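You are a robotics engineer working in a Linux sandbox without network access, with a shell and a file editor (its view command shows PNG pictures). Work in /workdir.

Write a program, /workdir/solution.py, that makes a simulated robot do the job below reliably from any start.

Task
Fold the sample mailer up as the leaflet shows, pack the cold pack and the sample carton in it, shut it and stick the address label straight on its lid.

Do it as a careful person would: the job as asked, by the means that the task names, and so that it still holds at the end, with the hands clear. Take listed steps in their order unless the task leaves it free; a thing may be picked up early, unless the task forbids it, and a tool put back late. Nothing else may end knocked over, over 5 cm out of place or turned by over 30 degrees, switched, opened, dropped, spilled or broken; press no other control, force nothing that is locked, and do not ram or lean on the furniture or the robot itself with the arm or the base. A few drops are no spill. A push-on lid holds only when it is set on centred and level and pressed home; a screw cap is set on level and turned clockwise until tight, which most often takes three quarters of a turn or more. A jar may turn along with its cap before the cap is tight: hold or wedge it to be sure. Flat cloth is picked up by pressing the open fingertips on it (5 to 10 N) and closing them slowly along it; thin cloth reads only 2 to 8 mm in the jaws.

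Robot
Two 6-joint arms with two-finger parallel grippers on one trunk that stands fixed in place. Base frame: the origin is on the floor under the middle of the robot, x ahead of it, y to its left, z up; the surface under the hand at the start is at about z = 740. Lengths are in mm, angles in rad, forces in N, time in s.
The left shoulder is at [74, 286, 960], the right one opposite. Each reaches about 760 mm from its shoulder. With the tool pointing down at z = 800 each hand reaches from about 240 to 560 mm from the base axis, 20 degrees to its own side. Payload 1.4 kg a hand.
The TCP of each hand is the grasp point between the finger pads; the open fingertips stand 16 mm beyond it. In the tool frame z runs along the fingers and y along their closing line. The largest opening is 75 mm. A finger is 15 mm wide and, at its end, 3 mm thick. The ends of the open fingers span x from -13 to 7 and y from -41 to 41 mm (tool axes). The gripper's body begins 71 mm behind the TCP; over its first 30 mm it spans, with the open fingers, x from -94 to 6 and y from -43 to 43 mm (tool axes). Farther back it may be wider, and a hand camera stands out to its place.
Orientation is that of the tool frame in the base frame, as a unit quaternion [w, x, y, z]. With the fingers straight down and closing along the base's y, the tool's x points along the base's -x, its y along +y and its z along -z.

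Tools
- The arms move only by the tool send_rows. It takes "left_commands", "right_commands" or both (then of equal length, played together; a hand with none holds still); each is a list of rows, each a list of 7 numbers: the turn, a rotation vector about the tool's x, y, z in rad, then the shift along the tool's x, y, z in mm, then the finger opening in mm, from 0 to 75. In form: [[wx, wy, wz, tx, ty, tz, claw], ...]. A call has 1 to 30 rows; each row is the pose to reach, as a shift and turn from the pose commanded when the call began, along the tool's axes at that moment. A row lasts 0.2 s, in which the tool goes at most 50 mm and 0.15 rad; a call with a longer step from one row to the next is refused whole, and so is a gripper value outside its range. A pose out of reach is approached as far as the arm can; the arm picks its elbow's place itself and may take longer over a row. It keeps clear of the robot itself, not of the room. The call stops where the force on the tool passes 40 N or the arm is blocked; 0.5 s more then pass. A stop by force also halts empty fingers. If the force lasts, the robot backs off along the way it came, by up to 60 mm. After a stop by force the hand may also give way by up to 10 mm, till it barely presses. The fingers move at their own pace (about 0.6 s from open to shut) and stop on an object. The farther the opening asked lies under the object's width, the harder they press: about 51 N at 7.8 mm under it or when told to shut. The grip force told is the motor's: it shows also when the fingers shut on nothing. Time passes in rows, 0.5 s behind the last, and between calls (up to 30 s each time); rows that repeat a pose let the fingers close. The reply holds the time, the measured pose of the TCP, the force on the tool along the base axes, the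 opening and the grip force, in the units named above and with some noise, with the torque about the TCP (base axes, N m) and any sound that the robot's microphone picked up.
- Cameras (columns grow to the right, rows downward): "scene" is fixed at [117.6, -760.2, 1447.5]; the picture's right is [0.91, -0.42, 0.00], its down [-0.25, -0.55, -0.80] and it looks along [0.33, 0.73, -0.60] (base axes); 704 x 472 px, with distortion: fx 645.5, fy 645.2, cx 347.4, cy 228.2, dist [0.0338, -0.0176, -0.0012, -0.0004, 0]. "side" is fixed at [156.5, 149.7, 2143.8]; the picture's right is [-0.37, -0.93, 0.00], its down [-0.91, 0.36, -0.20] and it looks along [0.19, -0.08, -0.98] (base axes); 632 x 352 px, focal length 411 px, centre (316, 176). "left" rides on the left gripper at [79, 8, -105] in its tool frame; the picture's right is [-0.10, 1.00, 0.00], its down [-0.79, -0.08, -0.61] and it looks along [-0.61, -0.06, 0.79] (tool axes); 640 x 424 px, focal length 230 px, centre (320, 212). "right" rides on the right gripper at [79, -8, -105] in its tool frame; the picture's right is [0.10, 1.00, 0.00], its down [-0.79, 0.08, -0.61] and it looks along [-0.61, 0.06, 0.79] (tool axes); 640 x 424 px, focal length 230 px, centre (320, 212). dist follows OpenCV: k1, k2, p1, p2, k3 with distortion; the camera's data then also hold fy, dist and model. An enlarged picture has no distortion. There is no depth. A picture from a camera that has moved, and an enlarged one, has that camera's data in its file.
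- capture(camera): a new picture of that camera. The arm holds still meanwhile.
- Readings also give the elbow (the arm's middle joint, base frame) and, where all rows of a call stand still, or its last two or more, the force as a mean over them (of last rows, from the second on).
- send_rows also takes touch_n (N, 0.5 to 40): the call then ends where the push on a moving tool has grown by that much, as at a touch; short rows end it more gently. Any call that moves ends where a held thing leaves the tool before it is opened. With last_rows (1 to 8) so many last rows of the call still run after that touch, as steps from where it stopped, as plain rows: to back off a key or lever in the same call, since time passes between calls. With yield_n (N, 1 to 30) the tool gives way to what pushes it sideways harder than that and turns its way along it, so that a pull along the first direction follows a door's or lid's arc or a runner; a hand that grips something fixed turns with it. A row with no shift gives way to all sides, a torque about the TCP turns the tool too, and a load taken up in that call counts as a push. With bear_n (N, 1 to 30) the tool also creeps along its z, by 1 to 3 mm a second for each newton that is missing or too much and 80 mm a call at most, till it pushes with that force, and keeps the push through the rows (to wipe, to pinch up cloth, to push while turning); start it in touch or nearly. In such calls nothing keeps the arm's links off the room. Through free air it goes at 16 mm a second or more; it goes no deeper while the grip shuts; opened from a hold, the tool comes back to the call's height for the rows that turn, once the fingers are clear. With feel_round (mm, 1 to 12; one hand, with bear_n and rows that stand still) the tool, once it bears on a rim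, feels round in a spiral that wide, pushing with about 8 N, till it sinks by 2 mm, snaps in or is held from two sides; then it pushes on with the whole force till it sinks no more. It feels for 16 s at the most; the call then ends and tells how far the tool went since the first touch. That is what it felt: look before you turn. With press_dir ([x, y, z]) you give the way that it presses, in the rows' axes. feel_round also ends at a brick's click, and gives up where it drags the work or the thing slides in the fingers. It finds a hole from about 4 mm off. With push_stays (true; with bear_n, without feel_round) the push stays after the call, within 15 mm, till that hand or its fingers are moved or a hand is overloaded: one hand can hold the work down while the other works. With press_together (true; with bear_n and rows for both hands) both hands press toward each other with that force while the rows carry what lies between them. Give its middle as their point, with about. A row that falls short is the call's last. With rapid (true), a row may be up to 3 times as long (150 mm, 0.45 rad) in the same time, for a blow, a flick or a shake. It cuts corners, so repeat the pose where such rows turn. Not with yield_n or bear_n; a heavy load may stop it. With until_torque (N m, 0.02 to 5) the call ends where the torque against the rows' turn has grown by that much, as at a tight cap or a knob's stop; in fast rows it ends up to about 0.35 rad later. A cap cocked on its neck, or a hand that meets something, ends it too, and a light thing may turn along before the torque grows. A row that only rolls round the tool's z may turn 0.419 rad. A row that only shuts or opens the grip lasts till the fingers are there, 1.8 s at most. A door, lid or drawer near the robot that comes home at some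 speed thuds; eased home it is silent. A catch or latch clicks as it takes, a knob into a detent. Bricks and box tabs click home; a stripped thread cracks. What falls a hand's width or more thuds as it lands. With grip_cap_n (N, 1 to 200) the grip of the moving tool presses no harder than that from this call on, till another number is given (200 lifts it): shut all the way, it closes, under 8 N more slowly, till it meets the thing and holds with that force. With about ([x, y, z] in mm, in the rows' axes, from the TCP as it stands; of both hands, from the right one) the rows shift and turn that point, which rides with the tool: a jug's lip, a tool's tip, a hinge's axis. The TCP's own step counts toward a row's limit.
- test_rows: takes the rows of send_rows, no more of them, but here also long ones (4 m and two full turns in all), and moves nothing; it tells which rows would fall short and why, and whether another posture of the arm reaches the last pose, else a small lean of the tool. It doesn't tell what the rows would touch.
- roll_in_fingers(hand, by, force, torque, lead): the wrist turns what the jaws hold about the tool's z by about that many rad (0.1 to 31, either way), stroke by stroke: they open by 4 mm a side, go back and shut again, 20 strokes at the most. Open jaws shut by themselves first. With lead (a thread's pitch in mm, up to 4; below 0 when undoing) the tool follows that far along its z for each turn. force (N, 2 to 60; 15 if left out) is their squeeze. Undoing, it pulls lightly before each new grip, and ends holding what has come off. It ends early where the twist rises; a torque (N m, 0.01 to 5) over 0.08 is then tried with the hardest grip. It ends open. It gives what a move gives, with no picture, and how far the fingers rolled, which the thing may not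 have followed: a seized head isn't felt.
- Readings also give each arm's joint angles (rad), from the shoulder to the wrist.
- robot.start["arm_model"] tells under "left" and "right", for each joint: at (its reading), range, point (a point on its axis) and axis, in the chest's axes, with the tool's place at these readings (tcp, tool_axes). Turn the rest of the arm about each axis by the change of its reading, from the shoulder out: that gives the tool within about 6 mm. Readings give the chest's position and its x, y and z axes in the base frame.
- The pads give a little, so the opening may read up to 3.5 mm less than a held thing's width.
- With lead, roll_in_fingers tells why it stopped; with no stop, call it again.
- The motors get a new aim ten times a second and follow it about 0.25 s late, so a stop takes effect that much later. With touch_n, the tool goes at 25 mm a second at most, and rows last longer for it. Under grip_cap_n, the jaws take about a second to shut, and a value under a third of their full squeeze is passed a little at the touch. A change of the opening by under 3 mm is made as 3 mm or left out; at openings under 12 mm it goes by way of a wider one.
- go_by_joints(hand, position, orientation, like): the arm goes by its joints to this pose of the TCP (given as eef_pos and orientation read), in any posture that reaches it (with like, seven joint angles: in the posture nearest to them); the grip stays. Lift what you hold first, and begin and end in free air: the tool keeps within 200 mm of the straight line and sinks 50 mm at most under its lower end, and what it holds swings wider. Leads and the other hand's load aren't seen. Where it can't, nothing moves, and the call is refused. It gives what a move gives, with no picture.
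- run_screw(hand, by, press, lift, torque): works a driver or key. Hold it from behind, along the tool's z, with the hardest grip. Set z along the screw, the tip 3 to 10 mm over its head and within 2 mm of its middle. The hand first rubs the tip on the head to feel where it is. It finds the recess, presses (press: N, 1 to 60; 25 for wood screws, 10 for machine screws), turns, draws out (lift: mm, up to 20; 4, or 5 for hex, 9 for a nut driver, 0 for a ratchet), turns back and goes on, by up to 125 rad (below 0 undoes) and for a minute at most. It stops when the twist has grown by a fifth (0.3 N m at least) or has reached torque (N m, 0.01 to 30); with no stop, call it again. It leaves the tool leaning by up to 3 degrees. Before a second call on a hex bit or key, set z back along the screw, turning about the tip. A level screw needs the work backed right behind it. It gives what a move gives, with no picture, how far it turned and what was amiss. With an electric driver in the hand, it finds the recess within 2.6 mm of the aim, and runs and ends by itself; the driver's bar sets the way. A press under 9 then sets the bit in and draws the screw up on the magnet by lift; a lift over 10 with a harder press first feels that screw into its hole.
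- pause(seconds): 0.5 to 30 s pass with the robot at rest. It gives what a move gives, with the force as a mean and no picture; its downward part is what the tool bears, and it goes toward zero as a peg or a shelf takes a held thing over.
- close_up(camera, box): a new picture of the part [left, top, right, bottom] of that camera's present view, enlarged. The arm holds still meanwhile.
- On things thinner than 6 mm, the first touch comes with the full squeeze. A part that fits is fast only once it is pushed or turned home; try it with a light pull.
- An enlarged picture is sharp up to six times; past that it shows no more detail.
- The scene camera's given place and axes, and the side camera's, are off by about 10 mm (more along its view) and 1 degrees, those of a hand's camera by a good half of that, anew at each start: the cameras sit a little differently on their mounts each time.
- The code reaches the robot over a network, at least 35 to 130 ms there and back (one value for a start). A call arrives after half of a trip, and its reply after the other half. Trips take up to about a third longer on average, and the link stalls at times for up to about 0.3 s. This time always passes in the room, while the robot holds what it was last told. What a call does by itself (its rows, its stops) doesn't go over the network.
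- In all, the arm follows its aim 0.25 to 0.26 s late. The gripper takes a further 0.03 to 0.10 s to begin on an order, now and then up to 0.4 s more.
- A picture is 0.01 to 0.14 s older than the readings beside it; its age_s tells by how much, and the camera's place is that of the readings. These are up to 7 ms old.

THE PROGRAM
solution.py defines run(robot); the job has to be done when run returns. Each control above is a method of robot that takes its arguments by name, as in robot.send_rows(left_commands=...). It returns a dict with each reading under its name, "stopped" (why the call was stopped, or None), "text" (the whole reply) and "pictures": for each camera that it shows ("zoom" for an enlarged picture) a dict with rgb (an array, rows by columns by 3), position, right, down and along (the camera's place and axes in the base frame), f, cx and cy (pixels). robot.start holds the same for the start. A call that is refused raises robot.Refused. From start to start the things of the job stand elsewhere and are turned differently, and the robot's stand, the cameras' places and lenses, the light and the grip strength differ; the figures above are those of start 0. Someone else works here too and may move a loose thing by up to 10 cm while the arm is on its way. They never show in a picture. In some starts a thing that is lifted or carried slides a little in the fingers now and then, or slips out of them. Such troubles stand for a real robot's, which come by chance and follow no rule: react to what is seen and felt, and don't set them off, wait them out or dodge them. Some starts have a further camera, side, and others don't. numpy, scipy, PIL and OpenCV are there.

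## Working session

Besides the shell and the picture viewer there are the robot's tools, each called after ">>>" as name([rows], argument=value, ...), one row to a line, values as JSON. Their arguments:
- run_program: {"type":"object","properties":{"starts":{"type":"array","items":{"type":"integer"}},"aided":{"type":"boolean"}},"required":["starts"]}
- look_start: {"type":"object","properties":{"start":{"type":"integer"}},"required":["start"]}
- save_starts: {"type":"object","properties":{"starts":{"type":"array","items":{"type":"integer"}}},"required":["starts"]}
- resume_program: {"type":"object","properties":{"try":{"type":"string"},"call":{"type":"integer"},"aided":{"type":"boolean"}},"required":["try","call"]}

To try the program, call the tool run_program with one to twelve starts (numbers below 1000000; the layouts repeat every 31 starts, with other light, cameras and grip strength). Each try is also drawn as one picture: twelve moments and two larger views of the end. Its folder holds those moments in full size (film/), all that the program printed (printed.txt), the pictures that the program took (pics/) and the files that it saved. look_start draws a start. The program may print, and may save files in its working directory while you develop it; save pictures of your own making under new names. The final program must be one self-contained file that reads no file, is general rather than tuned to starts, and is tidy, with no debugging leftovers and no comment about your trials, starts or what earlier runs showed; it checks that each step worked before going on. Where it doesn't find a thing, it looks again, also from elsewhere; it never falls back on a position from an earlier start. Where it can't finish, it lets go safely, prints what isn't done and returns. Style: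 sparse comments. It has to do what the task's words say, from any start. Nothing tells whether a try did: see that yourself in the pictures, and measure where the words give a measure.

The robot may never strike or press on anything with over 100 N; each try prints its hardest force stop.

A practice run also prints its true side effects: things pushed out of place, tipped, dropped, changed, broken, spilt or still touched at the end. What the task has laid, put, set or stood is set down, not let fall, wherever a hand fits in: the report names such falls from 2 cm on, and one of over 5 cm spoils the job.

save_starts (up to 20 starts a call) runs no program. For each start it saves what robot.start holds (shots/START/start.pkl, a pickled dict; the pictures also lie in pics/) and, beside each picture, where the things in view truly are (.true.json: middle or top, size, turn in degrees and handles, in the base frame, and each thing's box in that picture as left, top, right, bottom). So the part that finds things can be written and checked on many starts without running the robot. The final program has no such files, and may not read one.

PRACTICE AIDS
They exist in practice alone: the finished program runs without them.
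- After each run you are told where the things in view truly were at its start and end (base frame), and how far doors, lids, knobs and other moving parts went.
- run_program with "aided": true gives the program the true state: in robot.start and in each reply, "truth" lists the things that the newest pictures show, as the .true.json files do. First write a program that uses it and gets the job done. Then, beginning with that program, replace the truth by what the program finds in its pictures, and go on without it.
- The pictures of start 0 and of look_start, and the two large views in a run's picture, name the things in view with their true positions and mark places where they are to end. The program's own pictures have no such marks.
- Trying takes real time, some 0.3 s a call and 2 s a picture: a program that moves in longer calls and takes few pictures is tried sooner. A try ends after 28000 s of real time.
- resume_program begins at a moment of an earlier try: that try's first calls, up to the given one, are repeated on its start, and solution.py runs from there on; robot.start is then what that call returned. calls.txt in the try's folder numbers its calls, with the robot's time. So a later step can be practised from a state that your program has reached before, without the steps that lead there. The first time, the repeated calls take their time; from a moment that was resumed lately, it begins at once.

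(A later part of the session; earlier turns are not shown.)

```bash
cd /workdir && cat src/j_pack.py src/k_shut.py src/l_label.py src/m_run.py
```

```text
# ---------------------------------------------------------------- packing

def sight_near(b, camera, name, near):
    view = b.rig.zoom(camera, tf(near, 1.9 * corners_of(name)))
    return view and sighting(view, name, near)


def holds(b, name):
    return abs(b.gap("left") - THINGS[name][2] + 1) < 5


def pick(b, name):
    """Takes a thing by its long sides; tells whether that has worked."""
    find(b, name)
    easy, T = grasp(b, b.things[name], b.solids("left", name))
    if easy < 0:
        slide(b, name, free_spot(b, name))
        return False
    b.travel("left", raised(T @ GRIP, 40), 75)
    b.rig.settle("left")
    seen = sight_near(b, "left", name, T)
    if seen is None or np.linalg.norm((seen - T)[:3, 3]) > 15:
        return False
    T = T @ flat(*(inv(T) @ seen)[:2, 3], wrap(yaw_of(inv(T) @ seen), 180), 0)
    b.rig.follow("left", [to(T @ GRIP, 8, hold=1)], free=True)
    b.rig.settle("left")
    b.rig.follow("left", [to(claw=0, hold=7)], grip_cap_n=8)
    if holds(b, name):
        b.rig.follow("left", [to(raised(T @ GRIP, 12), 6)], free=True)
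        del b.room.blocks[name]
        return True
    b.rig.follow("left", [to(claw=75, hold=3), to(raised(T @ GRIP, 50), 12)])
    return False


def berth(name, packed):
    """Where in the mailer a thing is to lie: along its depth, beside what is in it or else on top of that."""
    _, length, width, height = THINGS[name]
    for x in (36, -31, -42, 42):
        place = flat(x, 2, 90, CARD + height)
        if Block(place, (length / 2, width / 2), 0).beside(packed).min(initial=99) > 6:
            return place
    return flat(np.clip(packed[:, 0].mean(), -30, 30), 2, 90, packed[:, 2].max() + height)


def laying(place, y=0, z=0):
    """The hand's pose with a thing over its place in the mailer, leaning clear of the side wall."""
    x = place[0, 3]
    return shift(0, y, z) @ about((x - 26 * np.sign(x), 0, place[2, 3] - 9), ry(-np.sign(x) * max(0, abs(x) - 22) * 0.8)) @ place @ GRIP


def reach_inside(b):
    for x in (36, -31):
        for z in (0, 90):
            b.travel("left", b.M @ laying(flat(x, 2, 90, 12), 0, z), 60)


def lying_inside(b, name, place):
    """Points round the thing's top, in the mailer's frame, if it lies in there; else None."""
    b.approach("left", 75, tool((9, -25, 135), 0), to())
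    plane = b.M @ shift(0, 0, place[2, 3])
    view = b.rig.zoom("left", tf(plane, 1.9 * corners_of(name)))
    seen = sighting(view, name, plane)
    if seen is None:
        grid = table_grid(-76, 77, -54, 55, 2, 25).reshape(-1, 3)
        patch = grid[sample(view.mask(THINGS[name][0]), view.project(tf(b.M, grid))) > 0.5]
        return patch if len(patch) > 200 else None
    rim = tf(inv(b.M) @ seen, edge_points([corners_of(name)[1::2]])[0])
    if abs(rim[:, 0]).max() < 83 and abs(rim[:, 1]).max() < 63:
        return rim
    b.things[name] = seen
    return None


def put_down(b):
    """Lowers what the left hand holds until it meets something, and lets go of it."""
    T = b.rig.arms["left"].goal
    b.rig.follow("left", [to(raised(T, TABLE + 3 - T[2, 3]), 5, hold=2)], touch_n=12)
    b.rig.follow("left", [to(claw=75, hold=3), to(raised(b.rig.tip("left"), 50), 12)], grip_cap_n=200)


def bring_over(b, name, place):
    """Carries the thing in the hand to over its place; tells whether it and the mailer are both there."""
    load = tf(inv(GRIP), corners_of(name))
    for last in (False, False, True):
        there = b.carry("left", b.M @ laying(place, -4, 96 - place[2, 3]), load)
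        if not holds(b, name):
            return False
        if there and (last or b.lies_still()):
            return True
        b.look(["right"])
        if b.off_site(45):
            return False
    return False


def pack(b, name, packed):
    """Lays a thing in the mailer; gives the points round its top."""
    place = berth(name, packed)
    for _ in range(6):
        fetch(b, 35)
        if not pick(b, name):
            continue
        taken = b.rig.arms["left"].goal
        if bring_over(b, name, place):
            expected = b.rig.tip("left") @ inv(GRIP)
            seen = sight_near(b, "left", name, expected)
            off = 0 if seen is None else np.clip((inv(expected) @ seen)[0, 3], -20, 20)
            if b.do("left", [to(laying(place, -off, 90 - place[2, 3]), 10), to(laying(place, -off, 24), 10)], free=True):
                b.rig.settle("left")
                b.do("left", [to(laying(place, -off), 4), to(force=-3 * UP), to(laying(place, 5 - off), 3, -2 * UP, hold=1), to()])
            b.do("left", [to(claw=THINGS[name][2] + 5, hold=3), to(laying(place, 2, 34), 8), to(laying(place, -12, 94), 20)], grip_cap_n=200)
        elif holds(b, name):
            b.carry("left", taken, tf(inv(GRIP), corners_of(name)))
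            put_down(b)
            continue
        rim = lying_inside(b, name, place)
        if rim is not None:
            return rim
    raise Trouble(f"the {name} could not be packed")


def pack_goods(b):
    packed = np.zeros((0, 3))
    for name in GOODS:
        packed = np.vstack([packed, pack(b, name, packed)])


# ---------------------------------------------------------------- shutting the lid

@insisting("the lid could not be gripped")
def hold_lid(b):
    grip = frame("lid", b.angles) @ inv(frame("lid", {"back": 90})) @ tool((-62, 59, 122), 0, 70)
    b.approach("right", 40, backed(grip, 95), to(grip, 12, hold=1))
    b.do("right", [to(claw=0, hold=4)])
    held = b.pinches("right")
    if not held:
        b.let_go("right", 40, 95)
    b.look(["left"], "lid")
    return held


def flap_leg(b, crease, angle):
    """The leg that brings a flap of the lid to this angle with one finger, the other one behind the lid."""
    model = crease.replace("right", "left")
    angles, gap = {**b.angles, model: angle}, np.interp(angle, (80, 115, 140, 172), (75, 52, 38, 8))
    x, y, tilt = (-48, 278.8, 64) if crease == "tuck" else (-118.7, 174, 70)
    T = tool(spot(model, angles, x, y, 0), np.interp(angle, (40, 140), (20, 0)), tilt)
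    T = T @ shift(0, gap / 2 + np.interp(angle, (0, 60, 120), (7, 3, 0)), 0)
    return to(T, 9, frame(model, angles)[:3, 2] * b.moment(crease, angle) / 42 * np.interp(angle, (115, 140), (1, 0)), claw=gap)


FLAP_STAGES = (0, 20, 40, 60, 70, 80, 90, 102, 115, 128, 140, 156)


def fold_flap(b, hand, crease):
    """Bends a flap toward the lid and keeps both between the fingers; a wing is pressed flat."""
    end = 122 if crease == "tuck" else 172
    start = flap_leg(b, crease, min(-28, b.angles[crease] - 20))[0]
    b.approach(hand, 75, backed(start, 50), to(start, 15))
    b.do(hand, [flap_leg(b, crease, k) for k in FLAP_STAGES if k < end - 5], braced=True)
    T, _, push, claw, _ = flap_leg(b, crease, end)
    b.do(hand, [to(T, 5, push, claw if crease == "tuck" else 0, hold=4)])
    b.angles[crease] = end


def release_flap(b, hand, crease):
    """Lets the flap spring back slowly, so that it keeps its set."""
    end, rest = b.angles[crease], 0.557 * b.angles[crease]
    legs = [flap_leg(b, crease, k) for k in FLAP_STAGES[::-1] if rest - 30 < k < end - 5]
    b.do(hand, [to(T, 6, claw=claw, hold=1) for T, _, _, claw, _ in legs] + [to(backed(legs[-1][0], 55), 20)])
    b.angles[crease] = rest


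@insisting("the lid's flaps do not stay in")
def fold_flaps(b):
    """Folds the wings square. The tuck flap is left wider, for its spring is what keeps the lid shut."""
    fresh = b.angles["right wing"] < 35
    if fresh:
        hold_lid(b)
    else:
        fold_flap(b, "right", "right wing")
    if b.angles["tuck"] < 52:
        fold_flap(b, "left", "tuck")
        release_flap(b, "left", "tuck")
        b.look(["left"], "tuck", "lid")
    fold_flap(b, "left", "left wing")
    if fresh:
        b.let_go("right", 40, 95)
        b.look([])
        fold_flap(b, "right", "right wing")
    for hand in ("left", "right"):
        release_flap(b, hand, hand + " wing")
    b.look(HANDS, "lid", "tuck", "left wing", "right wing")
    return min(b.angles["left wing"], b.angles["right wing"]) > 82 and b.angles["tuck"] > 50


@insisting("the lid does not shut")
def shut_lid(b):
    """Lowers the lid with its tuck flap pinched inward, so that this passes behind the front wall."""
    def normal(angle):
        return frame("lid", {"back": 90, "lid": angle})[:3, 2]

    def on_lid(angle, radius, gap, force, lean=0):
        T = tool(spot("lid", {"back": 90, "lid": angle}, -22, 122.2 + radius, 0), 0, 14, 0, lean)
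        return to(T @ shift(0, -gap / 2, 0), 7, force * normal(angle), claw=gap)

    def astride(angle, tuck, force, more=0):
        angles = {"back": 90, "lid": angle, "tuck": tuck}
        span = spot("lid", angles, -22, 200, 0) - spot("tuck", angles, -22, 271, 0)
        return on_lid(angle, 77.8, min(75, np.linalg.norm(span) + more), force, np.degrees(np.arctan2(span[2], span[1])))

    def touch():
        _, y, z = tf(b.tip("left"), (0, b.gap("left") / 2, 0))
        return np.degrees(np.arctan2(59 - y, z - 65.5)), np.hypot(59 - y, z - 65.5)

    b.hold("right", tool((-86, -25, 66), 0, 45, 90), 12)
    start = on_lid(min(0, b.angles["lid"]) - 8, 100, 75, 0)[0]
    b.approach("left", 75, backed(start, 50), to(start, 12))
    b.do("left", [on_lid(k, 100, 75, force) for k, force in ((0, 1), *((k, 2.5) for k in range(10, 71, 10)), (55, 1), (35, 0))], braced=True)
    rest = min(80, b.angles["tuck"])
    over = astride(42, rest, 0, 16)
    b.do("left", [to(backed(over[0], 25), 12, claw=over[3]), over], free=True)
    b.rig.settle("left")
    b.do("left", [astride(48, rest, 0.6, 8)], braced=True)
    b.do("left", [astride(48, k, 0.3) for k in (80, 95, 110, 122)] + [astride(48, 122, 0.3, -5)[:4] + (3,)], braced=True, grip_cap_n=10)
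    (angle, radius), grip = touch(), b.tip("left")
    b.do("left", [to(about((0, 59, 64.5), rx(k - angle)) @ grip, 6, 4 * (k - 40) / radius * normal(k)) for k in np.linspace(angle, 70, 4)], braced=True)
    (angle, radius), lean = touch(), np.degrees(np.arcsin(b.tip("left")[2, 1]))
    b.do("left", [on_lid(angle, radius, b.gap("left") + 8, 2.2, lean - 8), on_lid(angle + 1, radius, 52, 2.6, 12), on_lid(angle + 3, radius, 70, 3, 4)], braced=True, grip_cap_n=200)
    b.do("left", [on_lid(83, radius, 75, 5, 2), on_lid(90, radius, 75, 6), to(force=-10 * UP, hold=2)], braced=True)
    b.angles.update({"lid": 88, "tuck": 90, "left wing": 90, "right wing": 90})
    for hand in HANDS:
        b.lift_off(hand)
    b.lookout("right")
    b.hold("left", tool((-22, -42, 66), 0, 14), 22)
    b.lift_off("left")
    b.look(HANDS, "lid")
    return b.angles["lid"] > 85


# ---------------------------------------------------------------- the label

LABEL_PLACE = shift(15, 0, 65.5)


def label_grip(heading):
    """The right hand's pose in the frame of the label that it holds by the near edge."""
    return tool((0, -13, 0), heading, 90, -90)


def peeling(heading, slope):
    """The right hand's pose for taking the label, in the frame of the label on its feeder."""
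    return shift(0, -8, 0) @ pose(rx(-slope)) @ tool((0, 0, 0), heading, 90, -90)


def tilted_label(slope, height=0):
    """The label's pose in the mailer's frame, with its far edge over its place on the lid."""
    return raised(LABEL_PLACE, height) @ about((0, 22, 0), rx(-slope))


def plan_label(b, M):
    """How easily the label goes from its feeder to the lid at M, the grip's heading and the slopes at both ends."""
    solids, options = TRUNK + [TABLETOP] + mailer_solids(M, b.angles), []
    for heading in range(80, 161, 10):
        taking = best((ease("right", [backed(b.things[LABEL] @ peeling(heading, slope), d) for d in (0, 50)], solids, hull(40, 48))
                       - abs(slope - 30) / 200, slope) for slope in range(15, 51, 5))
        laying = best((ease("right", [shift(*M[:3, :3] @ (0, 0, z)) @ M @ shift(x, 0, 0) @ tilted_label(slope) @ label_grip(heading)
                                      for x, z in ((0, 30), (0, 0), (0, -6))], solids, hull(12, 48)) - abs(slope - 31) / 200, slope) for slope in (28, 31, 34))
        options.append((min(taking[0], laying[0]) - abs(heading - 115) / 500, heading, taking[1], laying[1]))
    return best(options)


def turn_mailer(b):
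    """Turns the shut mailer counterclockwise by a push on the front of its left wall."""
    start = tool((-108, -42, 35), 0, 35)
    b.approach("left", 0, raised(backed(start, 30), 20), to(start, 10))
    b.do("left", [to(shift(55, 4, 0) @ start, 5, (2, 0, 0), hold=1), to(start, 12), to(raised(backed(start, 30), 40), 20)])
    b.M = b.M @ about((20, 20, 0), rz(20))
    b.look(HANDS)


def peel_label(b, heading, slope):
    """Takes the label off its feeder by the free edge."""
    T = b.things[LABEL]
    b.travel("right", backed(T @ peeling(heading, slope), 45), 40)
    b.rig.settle("right")
    seen = sight_near(b, "right", LABEL, T)
    if seen is not None and apart(seen, T)[0] < 15:
        note(b, LABEL, seen)
    T = b.things[LABEL]
    b.rig.follow("right", [to(T @ peeling(heading, slope), 8, hold=1)], free=True)
    b.rig.settle("right", 0.6)
    b.rig.follow("right", [to(claw=20, hold=1), to(claw=0, hold=6)], grip_cap_n=10)
    b.rig.follow("right", [to(T @ shift(0, -back, up) @ peeling(heading, slope), step) for back, up, step in ((3, 8, 3), (10, 25, 5), (20, 50, 8))])


def label_seen(b, expected):
    """The label's pose in the frame of the one expected, as the left hand's camera sees it, else None."""
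    for headings in ((15, 30, 0, 45), (-30, -15, -45)):
        b.lookout("left", headings)
        seen = sight_near(b, "left", LABEL, expected)
        if seen is not None:
            return flat(*(inv(expected) @ seen)[:2, 3], wrap(yaw_of(inv(expected) @ seen), 180), 0)
    return None


def pinning(b, point):
    """The left hand's pose with its open fingertips on the lid, to the left and right of a point."""
    poses = [tool(point, 0, 0, roll, lean) for roll in (90, -90) for lean in (0, -10, -20, -30)]
    solids = b.solids("left")
    return best((ease("left", [b.M @ T, b.M @ raised(T, 40)], solids, hull(44, 40)) - k / 200, T) for k, T in enumerate(poses))[1]


@insisting("the label did not come onto the lid")
def lay_label(b):
    find(b, LABEL)
    _, heading, taking, laying = plan_label(b, b.M)
    peel_label(b, heading, taking)
    grip = label_grip(heading)
    if not b.carry("right", b.M @ tilted_label(laying, 30) @ grip, tf(inv(grip), corners_of(LABEL))):
        return False
    b.rig.follow("right", [to(b.M @ tilted_label(laying, 10) @ grip, 8, hold=1)], free=True)
    b.rig.settle("right")
    off = label_seen(b, b.rig.tip("right") @ inv(grip))
    if off is None:
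        b.rig.follow("right", [to(b.M @ tilted_label(laying, 50) @ grip, 12, claw=40)], grip_cap_n=200)
        return False
    touching = b.M @ tilted_label(laying) @ inv(off) @ grip
    b.rig.follow("right", [to(raised(touching, 7), 3, hold=1)])
    b.rig.settle("right")
    b.rig.follow("right", [to(touching, 2), to(force=-UP, hold=1)])
    opened, away = shift(*6 * tilted_label(laying)[:3, 2] @ b.M[:3, :3].T) @ touching, -b.M[:3, 1]
    lowered = shift(*5 * away - 11 * UP) @ opened
    b.rig.follow("right", [to(opened, 3, claw=12, hold=3), to(lowered, 2, -UP, hold=2)], grip_cap_n=200)
    pin = pinning(b, tf(LABEL_PLACE, (0, 12, 1)))
    b.approach("left", 44, raised(pin, 40), to(raised(pin, 8), 8))
    b.rig.settle("left")
    b.do("left", [to(pin, 2), to(force=-4 * UP, hold=1), to(force=-8 * UP, hold=2)])
    b.rig.follow("right", [to(shift(*30 * away) @ lowered, 2, hold=1), to(shift(*36 * away + 40 * UP) @ lowered, 8)])
    b.lift_off("left", 40)
    return True


def stick_label(b):
    for _ in range(3):
        if plan_label(b, b.M)[0] < 0.4:
            turn_mailer(b)
    lay_label(b)
    b.travel("right", park("right"))
    for y, claw in ((0, 0), (-12, 64), (12, 64)):
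        T = pinning(b, tf(LABEL_PLACE, (0, y, 0)))
        b.do("left", [to(raised(T, 25), 15, claw=claw, hold=3), to(raised(T, 8), 8), to(T, 3), to(force=-8 * UP, hold=2)])
        b.lift_off("left", 25)
    b.look(["left"])
    off = label_seen(b, b.M @ LABEL_PLACE)
    if off is None or abs(yaw_of(off)) > 6:
        raise Trouble("the label does not lie straight on the lid")


# ---------------------------------------------------------------- the job

STEPS = [
    ("finding the things", survey_room),
    ("choosing where to work", choose_sites),
    ("laying the blank out", place_blank),
    ("raising the front and back walls", raise_walls),
    ("folding the ears in", fold_ears),
    ("rolling the side walls in", roll_sides),
    ("packing", pack_goods),
    ("folding the lid's flaps", fold_flaps),
    ("shutting the lid", shut_lid),
    ("sticking the label on", stick_label),
]


def withdraw(b):
    """Lets go of what the hands hold and takes them clear."""
    if b.rig.arms["left"].claw == 0 and b.gap("left") > 40:
        put_down(b)
    for hand in HANDS:
        if b.rig.arms[hand].force.any() or b.pinches(hand):
            b.let_go(hand, 40, 60)
    for hand in HANDS:
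        b.travel(hand, park(hand), 75)


def run(robot):
    b, todo = Bench(robot), list(STEPS)
    try:
        while todo:
            todo[0][1](b)
            todo.pop(0)
    except (Trouble, robot.Refused) as trouble:
        print(f"Stopped: {trouble}. Not done: {'; '.join(name for name, _ in todo)}.")
    try:
        withdraw(b)
    except (Trouble, robot.Refused) as trouble:
        print(f"The hands are not parked: {trouble}.")
```

```bash
cd /workdir && cat src/c_vis.py src/d_cal.py
```

```text
# ---------------------------------------------------------------- pictures

def grey_gains(rgb):
    """Factors for a camera's colours that make the table and the robot look grey."""
    pixels = cv2.resize(rgb.astype(np.float32), (80, 50), interpolation=cv2.INTER_AREA).reshape(-1, 3) + 1
    warmth = np.log(pixels[:, 0] / pixels[:, 2])
    grey = np.percentile(warmth, 25)
    for _ in range(5):
        near = abs(warmth - grey) < 0.12
        grey = np.median(warmth[near])
    return np.median(pixels[near, 1:2] / pixels[near], 0)


class View:
    """A picture with its camera, which stands where the calibration puts it."""

    def __init__(self, picture, name, rig):
        self.name, self.size = name, picture["rgb"].shape[1::-1]
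        self.rgb = np.clip(picture["rgb"] * rig.gains[name] + 0.5, 0, 255).astype(np.uint8)
        self.focal = vec(picture["f"], picture.get("fy", picture["f"]))
        self.centre = vec(picture["cx"], picture["cy"]) - 0.5
        self.dist = picture.get("dist")
        U, _, V = np.linalg.svd(np.stack([picture[k] for k in ("right", "down", "along")], 1))
        self.told = pose(U @ V, picture["position"])
        self.robot = [BEAM] + rig.arms["left"].solids() + rig.arms["right"].solids()
        if name in HANDS:
            arm = rig.arms[name]
            self.q = inverse(name, self.told @ inv(camera_mount(name)))
            self.q = arm.q if self.q is None else self.q
            self.sense, self.gap = arm.sense.copy(), arm.gap
            self.pose = arm.true(self.q) @ arm.mount
        else:
            self.pose = rig.mounts[name] @ self.told

    def pixels(self, X):
        """Pixels of points given in the camera's frame."""
        p = X[..., :2] / np.maximum(X[..., 2:], 1e-3)
        if self.dist is not None:
            k1, k2, p1, p2, k3 = self.dist
            x, y = p[..., 0], p[..., 1]
            r = np.minimum(x * x + y * y, 1.5)
            g = 1 + r * (k1 + r * (k2 + r * k3))
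            p = np.stack([x * g + 2 * p1 * x * y + p2 * (r + 2 * x * x), y * g + p1 * (r + 2 * y * y) + 2 * p2 * x * y], -1)
        return p * self.focal + self.centre

    def project(self, X):
        return self.pixels(tf(inv(self.pose), X))

    def inside(self, uv, border=0):
        w, h = self.size
        return (uv[..., 0] > border) & (uv[..., 0] < w - 1 - border) & (uv[..., 1] > border) & (uv[..., 1] < h - 1 - border)

    def open(self):
        """1 where the robot does not stand in the picture."""
        mask = np.ones(self.rgb.shape[:2], np.float32)
        lattice = np.stack(np.meshgrid(*[np.linspace(-1, 1, 6)] * 3), -1).reshape(-1, 3)
        for F, half in self.robot:
            X = tf(inv(F @ self.pose), lattice * half)
            if (X[:, 2] > 8).any() and (abs(tf(F, self.pose[:3, 3])) > half + 8).any():
                corners = np.clip(self.pixels(X[X[:, 2] > 8]), -3e4, 3e4).astype(np.int32)
                cv2.fillConvexPoly(mask, cv2.convexHull(corners), 0)
        return mask

    def mask(self, colour, level=0.52):
        r, g, b = np.moveaxis(cv2.GaussianBlur(self.rgb.astype(np.float32), (0, 0), 0.8), -1, 0)
        card = (r - b > 0.19 * r) & (r > 30) & (g > b) & (r > g)
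        if colour == "white":
            least = np.minimum(r, b)
            return ((least > level * max(170, np.percentile(least, 99.7))) & ~card).astype(np.float32)
        return (card if colour == "card" else (b - r > 0.45 * b) & (b > 50)).astype(np.float32)


def sample(image, uv):
    points = np.clip(uv, -1e4, 1e4).reshape(-1, 2).astype(np.float32)
    grid = np.resize(points, (len(points) // 256 + 1, 256, 2))
    values = cv2.remap(image, grid, None, cv2.INTER_LINEAR)
    return values.reshape(-1, *image.shape[2:])[:len(points)].reshape(uv.shape[:-1] + image.shape[2:])


def rectangle(x0, x1, y0, y1):
    return np.array([(x0, y0), (x0, y1), (x1, y1), (x1, y0)], float)


# The mailer's frame: origin under the middle of its floor, x to the right, y toward the lid.
HALF = [(0, -110.4), (4.2, -111.2), (7.8, -113.5), (10.2, -117.1), (11, -121.3), (86.3, -121.3), (86.3, -119.4),
        (115.1, -117.4), (140.4, -103.5), (140.4, -65.8), (138, -62), (141, -60.3), (152.8, -60.3), (152.8, -56),
        (220.1, -52.8), (220.1, -43), (222, -41), (222, -20), (220.1, -18.5), (220.1, 18.5), (222, 20), (222, 41),
        (220.1, 43), (220.1, 52.8), (152.8, 56), (152.8, 60.3), (141, 60.3), (138, 62), (140.4, 65.8),
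        (140.4, 103.5), (115.1, 117.4), (86.3, 119.4), (86.3, 121.8), (82, 123.5), (86, 125.3), (94, 128.7),
        (104, 135.7), (114.2, 146.2), (123.8, 159.3), (131.8, 172.4), (131.8, 210.2), (78.4, 229.6), (78.3, 235.6),
        (73, 236.3), (73.1, 269), (71.5, 278.3), (66.8, 285.5), (59.3, 290.8), (51, 292.6)]
OUTLINE = np.array(HALF + [(-x, y) for x, y in HALF[:0:-1]])
SLOTS = [rectangle(x, x + 4.8, y, y + 24.7) for x in (79.7, -84.5) for y in (18.5, -43.2)]


def edge_points(polygons, step=4.0, shortest=6.0):
    """Points along the polygons' sides, each with its side's direction."""
    points, directions = [], []
    for polygon in polygons:
        for a, b in zip(polygon, np.roll(polygon, -1, 0)):
            length = np.linalg.norm(b - a)
            if length >= shortest:
                n = max(1, int((length - 3) / step))
                for s in (np.arange(n) + 0.5) / n:
                    points.append(a + (b - a) * (1.5 + s * (length - 3)) / length)
                    directions.append((b - a) / length)
    return np.array(points), np.array(directions)


def table_grid(x0, x1, y0, y1, cell, z):
    x, y = np.meshgrid(np.arange(x0, x1, cell), np.arange(y0, y1, cell))
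    return np.stack([x, y, np.full(x.shape, z)], -1)


def match(seen, grid, outline, yaws, near=None):
    """The score and the pose in which the outline covers most of what is seen on the grid, and its rim least."""
    cell = grid[0, 1, 0] - grid[0, 0, 0]
    half = int(np.linalg.norm(outline, axis=1).max() / cell) + 5
    seen = np.pad(seen.astype(np.float32), half)
    options = []
    for yaw in yaws:
        shape = np.zeros((2 * half + 1,) * 2, np.float32)
        cv2.fillPoly(shape, [np.round(outline @ rz(yaw)[:2, :2].T / cell + half).astype(np.int32)], 1)
        rim = cv2.dilate(shape, np.ones((9, 9), np.uint8)) - shape
        scores = cv2.matchTemplate(seen, shape / shape.sum() - rim / max(shape.sum(), rim.sum()), cv2.TM_CCORR)
        if near is not None:
            scores -= np.linalg.norm(grid[..., :2] - near[:2, 3], axis=-1) > 130
        _, score, _, (i, j) = cv2.minMaxLoc(scores)
        options.append((score, flat(*grid[j, i, :2], yaw)))
    return best(options)


def search_blank(views, near=None):
    """The share of the flat blank that shows by the card's colour, and its rough pose."""
    grid = table_grid(0, 900, -500, 600, 5, TABLE + CARD)
    seen = np.max([sample(v.mask("card"), v.project(grid)) for v in views], 0)
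    return match(seen, grid, OUTLINE, range(0, 360, 3) if near is None else yaw_of(near) + np.arange(-30, 31, 3), near)


def fit_blank(view, M, reaches=(30, 20, 12, 8, 5, 3, 3)):
    """Fits the flat blank's edges: its pose in the camera's frame, the fit's weight matrix, the edges matched."""
    P, D = edge_points([OUTLINE] + SLOTS)
    P, N, D = np.c_[P, np.full(len(P), CARD)], np.c_[D[:, 1], -D[:, 0], 0 * D[:, 0]], np.c_[D, 0 * D[:, 0]]
    rgb = view.rgb.astype(np.float32)
    red, tint = cv2.GaussianBlur(rgb[..., 0], (0, 0), 0.7), cv2.GaussianBlur(rgb[..., 0] - rgb[..., 2], (0, 0), 1)
    CM, rows = inv(view.pose) @ M, np.arange(len(P))
    for reach in reaches:
        u = view.pixels(tf(CM, P))
        n = (view.pixels(tf(CM, P + D)) - u) @ [[0, -1], [1, 0]]
        n *= (np.sign(np.sum(n * (view.pixels(tf(CM, P + N)) - u), 1)) / (np.linalg.norm(n, axis=1) + 1e-9))[:, None]
        s = np.arange(-reach - 3, reach + 3.01, 0.5)
        a, c = (sample(image, u[:, None] + n[:, None] * s[:, None]) for image in (red, tint))
        drop = (a[:, 4:-8] - a[:, 8:-4]) * (c[:, :-12] > 0.15 * a[:, :-12])
        s = s[6:-6]
        k = np.argmax(drop * (1 - 0.3 * abs(s) / reach), 1)
        ok = view.inside(u, 4) & (drop[rows, k] > np.maximum(10, 0.2 * a[rows, k])) & (k > 0) & (k < len(s) - 1)
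        if ok.sum() < 30:
            return CM, None, 0
        k = np.clip(k, 1, len(s) - 2)
        before, peak, after = drop[rows, k - 1], drop[rows, k], drop[rows, k + 1]
        found = u + n * (s[k] + 0.25 * np.clip((before - after) / np.minimum(before - 2 * peak + after, -1e-3), -2, 2))[:, None]
        for _ in range(5):
            def misses(v):
                return np.sum((view.pixels(tf(CM @ twist(v), P[ok])) - found[ok]) * n[ok], 1)
            r = misses(np.zeros(6))
            J = np.stack([(misses(e * 1e-4) - r) / 1e-4 for e in np.eye(6)], 1)
            w = 1 / (1 + (6 * r / reach) ** 2) ** 2
            A = J.T @ (J * w[:, None])
            CM = CM @ twist(-np.linalg.solve(A + np.diag([100] * 3 + [1e-3] * 3) * reach, J.T @ (w * r)))
    return CM, A, int(np.sum(abs(r) < 0.8))


def find_blank(view, near):
    """The flat blank in a hand's picture: its pose in the camera's frame and that fit's weights, else None."""
    fits = [fit_blank(view, search_blank([view], near)[1]), fit_blank(view, near, (12, 8, 5, 3, 3))]
    CM, A, matched = max(fits, key=lambda fit: fit[2])
    return (CM, A) if matched >= 110 else None


def levelled(T):
    middle = tf(T, (0, 40, 0))
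    return flat(*middle[:2], yaw_of(T)) @ shift(0, -40, 0)


def finger_ends(gap):
    return np.array([(5.5, s * (gap / 2 + 1.6), -0.8) for s in (-1, 1)])


def find_finger_ends(view, mount):
    """The pixels of the two open fingers' ends where they stand out against card, else None."""
    found, card = [], view.mask("card")
    for u, v in np.round(view.pixels(tf(inv(mount), finger_ends(view.gap)))).astype(int):
        window = np.s_[v - 24:v + 24, u - 22:u + 22]
        red = cv2.resize(view.rgb[window][..., 0], None, fx=6, fy=6, interpolation=cv2.INTER_CUBIC)
        bright = np.median(red[np.kron(card[window], np.ones((6, 6))) > 0]) if card[window].mean() > 0.55 else 0
        _, labels, stats, _ = cv2.connectedComponentsWithStats((red < (bright + np.percentile(red, 3)) / 2).astype(np.uint8))
        reaching = [k for k in range(1, len(stats)) if stats[k, 1] + stats[k, 3] == len(red) and stats[k, 3] > 40]
        if len(reaching) != 1 or stats[reaching[0], 1] < 18:
            return None
        top = stats[reaching[0], 1]
        if not 6 < np.sum(labels[top + 9] == reaching[0]) < 32:
            return None
        column = np.nonzero(labels[top + 6] == reaching[0])[0].mean()
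        found.append(((column + 0.5) / 6 - 0.5 + u - 22, top / 6 - 0.5 + v - 24))
    return np.array(found)



# Each loose thing: its colour, its length and width, and the height of its middle over the table.
THINGS = {"cold pack": ("blue", 100, 54, 9), "sample carton": ("white", 96, 52, 9.5), "address label": ("white", 90, 44, 76)}


def corners_of(name):
    _, length, width, height = THINGS[name]
    return np.array([(*p, z) for p in rectangle(-length / 2, length / 2, -width / 2, width / 2) for z in (-1, 1)]) * (1, 1, height % 76)


def bounds(points):
    """The smallest rectangle round points: its pose, with x along it, and its sides."""
    middle, sides, angle = cv2.minAreaRect(np.float32(points))
    return flat(*middle, wrap(angle + 90 * (sides[1] > sides[0]), 180), 0), np.sort(sides)[::-1]


def sighting(view, name, near=None):
    """The pose of the patch with the thing's colour and size: in the plane of near, else on its side of the table."""
    colour, _, _, height = THINGS[name]
    plane = shift(0, 0, TABLE + height) if near is None else near
    region = (-90, 90, -70, 70) if near is not None else (150, 820, -620, -20) if height > 50 else (150, 820, -60, 760)
    grid, eye = table_grid(*region, 1, 0), tf(inv(plane), view.pose[:3, 3])
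    pixels, disc = view.project(tf(plane, grid)), cv2.getStructuringElement(cv2.MORPH_ELLIPSE, (13, 13))
    for level in (0.52, 0.7):
        mask = (sample(view.mask(colour, level), pixels) > 0.5).astype(np.uint8)
        mask = cv2.morphologyEx(cv2.morphologyEx(mask, cv2.MORPH_CLOSE, disc), cv2.MORPH_OPEN, disc)
        for contour in cv2.findContours(mask, cv2.RETR_EXTERNAL, cv2.CHAIN_APPROX_SIMPLE)[0]:
            seen, sides = bounds(contour[:, 0] + grid[0, 0, :2])
            T = seen
            for _ in range(3):
                X = tf(T, corners_of(name))
                drawn = tf(inv(seen), eye + (X - eye) * eye[2] / (eye[2] - X[:, 2:]))[:, :2]
                top, whole = [np.array([P.min(0), P.max(0)]) for P in (drawn[1::2], drawn)]
                least, most = np.ptp(top, axis=0), np.ptp(whole, axis=0)
                lit = np.clip((sides - least) / (most - least + 0.1), 0, 1)
                T = T @ shift(*-(top + lit * (whole - top)).mean(0), 0)
            slack = 4 + 1.5 * np.linalg.norm(T[:3, 3] - eye) / view.focal[0]
            if max(*(least * (0.95, 1) - sides), *(sides - most)) < slack and cv2.contourArea(cv2.convexHull(contour)) > 0.8 * sides.prod():
                return plane @ T
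    return None


def find_straight_edge(views, images, region, length, turn):
    """How clearly, and where, the images rise along the base's x over a straight stretch of the table's plane."""
    grid = table_grid(*region, 4, TABLE)
    total, count = 0, 0
    for view, image in zip(views, images):
        near, far = view.project(grid - (7, 0, 0)), view.project(grid + (7, 0, 0))
        shown = view.open() * (1 - cv2.dilate(view.mask("card"), np.ones((3, 3))))
        weight = (sample(shown, near) * sample(shown, far) > 0.99) * (tf(inv(view.pose), grid)[..., 2] > 50)
        total, count = total + weight * np.clip(sample(image, far) - sample(image, near), -1, 1), count + weight
    return match(total / (count + 0.5), grid, rectangle(-4, 4, -length / 2, length / 2), np.arange(-turn, turn + 1, 1.5))


def find_leaflet(views):
    return find_straight_edge(views, [v.mask("white") for v in views], (570, 900, -500, 600), 400, 21)


def find_table_edge(views):
    darkness = [-4 * np.log(cv2.GaussianBlur(v.rgb.mean(-1, dtype=np.float32), (0, 0), 1) + 5) for v in views]
    return find_straight_edge(views, darkness, (130, 350, -450, 550), 900, 6)


# ---------------------------------------------------------------- calibration

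def aimed(point, yaw=0.0, pitch=0.0, lean=0.0):
    """A tip pose: fingers down, leant outward by pitch and leftward by lean, then turned by yaw."""
    return pose(rz(yaw) @ ry(-pitch) @ rx(lean) @ DOWN, point)


def park(hand):
    return aimed((230, 470 * SIDE[hand], 940), 35 * SIDE[hand])


ARM_SPREAD = [0.012] * 3 + [0.025] * 3 + [0.008] * 3 + [4] * 3 + [0.005] * 3 + [4] * 3
CAMERA_SPREAD = [0.015] * 3 + [15] * 3


class Survey:
    """Calibrates the arms and all cameras on the flat blank, wherever it has lain."""

    def __init__(self, rig):
        self.rig, self.places, self.sights = rig, [], []
        self.spread = np.concatenate([ARM_SPREAD] * 2 + [CAMERA_SPREAD] * len(rig.mounts))
        self.unknowns = np.zeros(len(self.spread))

    def moved(self, M):
        self.places.append(vec(M[0, 3], M[1, 3], yaw_of(M)))

    def blank(self):
        return flat(*self.places[-1])

    def add(self, view):
        found = view and find_blank(view, self.blank())
        if found:
            spread = 0.3 * np.linalg.inv(found[1]) + np.diag([0.0012 ** 2] * 3 + [0.4 ** 2] * 3)
            ends = find_finger_ends(view, self.rig.arms[view.name].mount) if view.name in HANDS else None
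            view.rgb = None
            self.sights.append((view, len(self.places) - 1, found[0], np.linalg.cholesky(np.linalg.inv(spread)).T, ends))

    def add_fixed(self):
        for name in self.rig.mounts:
            self.add(self.rig.zoom(name, tf(self.blank(), np.c_[1.25 * OUTLINE - (0, 15), 0 * OUTLINE[:, 0]])))

    def apply(self, x):
        self.unknowns, self.places = x[:len(self.spread)], list(x[len(self.spread):].reshape(-1, 3))
        for (hand, arm), u in zip(self.rig.arms.items(), x[:36].reshape(2, 18)):
            arm.offsets, arm.mount = u[:6], camera_mount(hand) @ twist(u[6:12])
            arm.base = shift(*shoulder(hand)) @ twist(u[12:]) @ shift(*-shoulder(hand))
        for name, u in zip(self.rig.mounts, self.unknowns[36:].reshape(-1, 6)):
            told = self.rig.lenses[name].told
            self.rig.mounts[name] = told @ twist(u) @ inv(told)

    def solve(self):
        """Fits all that is unknown. Where the pictures do not agree, those of the last place are dropped."""
        bent = [FLEX * gravity(v.name, v.q) - LASH * v.sense if v.name in HANDS else None for v, *_ in self.sights]

        def misses(x):
            self.apply(x)
            out = [self.unknowns / self.spread]
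            for (view, place, CM, weight, ends), give in zip(self.sights, bent):
                arm = self.rig.arms.get(view.name)
                if arm:
                    camera = arm.base @ forward(view.name, view.q + arm.offsets + give) @ arm.mount
                else:
                    camera = self.rig.mounts[view.name] @ view.told
                E = inv(camera @ CM) @ flat(*self.places[place])
                out.append(weight @ np.r_[cv2.Rodrigues(E[:3, :3])[0].ravel(), E[:3, 3]])
                if ends is not None:
                    out.append((view.pixels(tf(inv(arm.mount), finger_ends(view.gap))) - ends).ravel() / 0.6)
            return np.concatenate(out)

        x = start = np.concatenate([self.unknowns] + self.places)
        nudges = 1e-3 * np.r_[self.spread, np.ones(3 * len(self.places))]
        for tolerance in (100, 30, 10, 5, 3, 3, 3):
            r = misses(x)
            J = np.stack([(misses(x + nudge) - r) for nudge in np.diag(nudges)], 1)
            w = np.where(np.arange(len(r)) < len(self.spread), 1, 1 / np.sqrt(1 + (r / tolerance) ** 2))
            x = x - nudges * np.linalg.lstsq(J * w[:, None], r * w, rcond=None)[0]
        misfit = np.mean(np.minimum(abs(misses(x)), 10))
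        agreed = misfit < 2 and all(sum(view.name == hand for view, *_ in self.sights) >= 4 for hand in HANDS)
        self.apply(x if agreed else start)
        if not agreed:
            self.sights = [sight for sight in self.sights if sight[1] < len(self.places) - 1]
            self.places.pop()
        for arm in self.rig.arms.values():
            arm.goal = arm.true(arm.aim)
        return agreed

    def tour(self, hand, count, solids):
        """Takes pictures of the blank from postures that differ as much as they can."""
        rig, rng = self.rig, np.random.default_rng(len(self.sights))
        centre = tf(self.blank(), (0, 50, 0))
        poses = []
        for _ in range(1500):
            point = centre + vec(rng.uniform(-170, 70), rng.uniform(-150, 150), rng.uniform(70, 150))
            T = aimed(point, rng.uniform(-90, 90) - 35 * SIDE[hand], rng.uniform(-15, 50), rng.uniform(-35, 35))
            C = T @ camera_mount(hand)
            gaze = unit(C[:3, 2] - 0.25 * C[:3, 1])
            hit = C[:3, 3] + gaze * (TABLE - C[2, 3]) / gaze[2]
            if gaze[2] < -0.65 and np.linalg.norm(hit - centre) < 90 and margin(hand, T) > 0.2:
                if distances(tf(T, hull(60)), solids) > 40:
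                    poses.append(T)
        seen = [view.q for view, *_ in self.sights if view.name == hand] or [rig.arms[hand].q]
        for _ in range(min(count, len(poses))):
            T = max(poses, key=lambda T: min(np.linalg.norm(inverse(hand, T) - q) for q in seen))
            way = plan_way(hand, rig.arms[hand].goal, T, solids, 60)
            rig.follow(hand, [to(P, 0, claw=60) for P in way] + [to(hold=1)], free=True)
            seen.append(rig.arms[hand].q)
            self.add(rig.look(hand))
```

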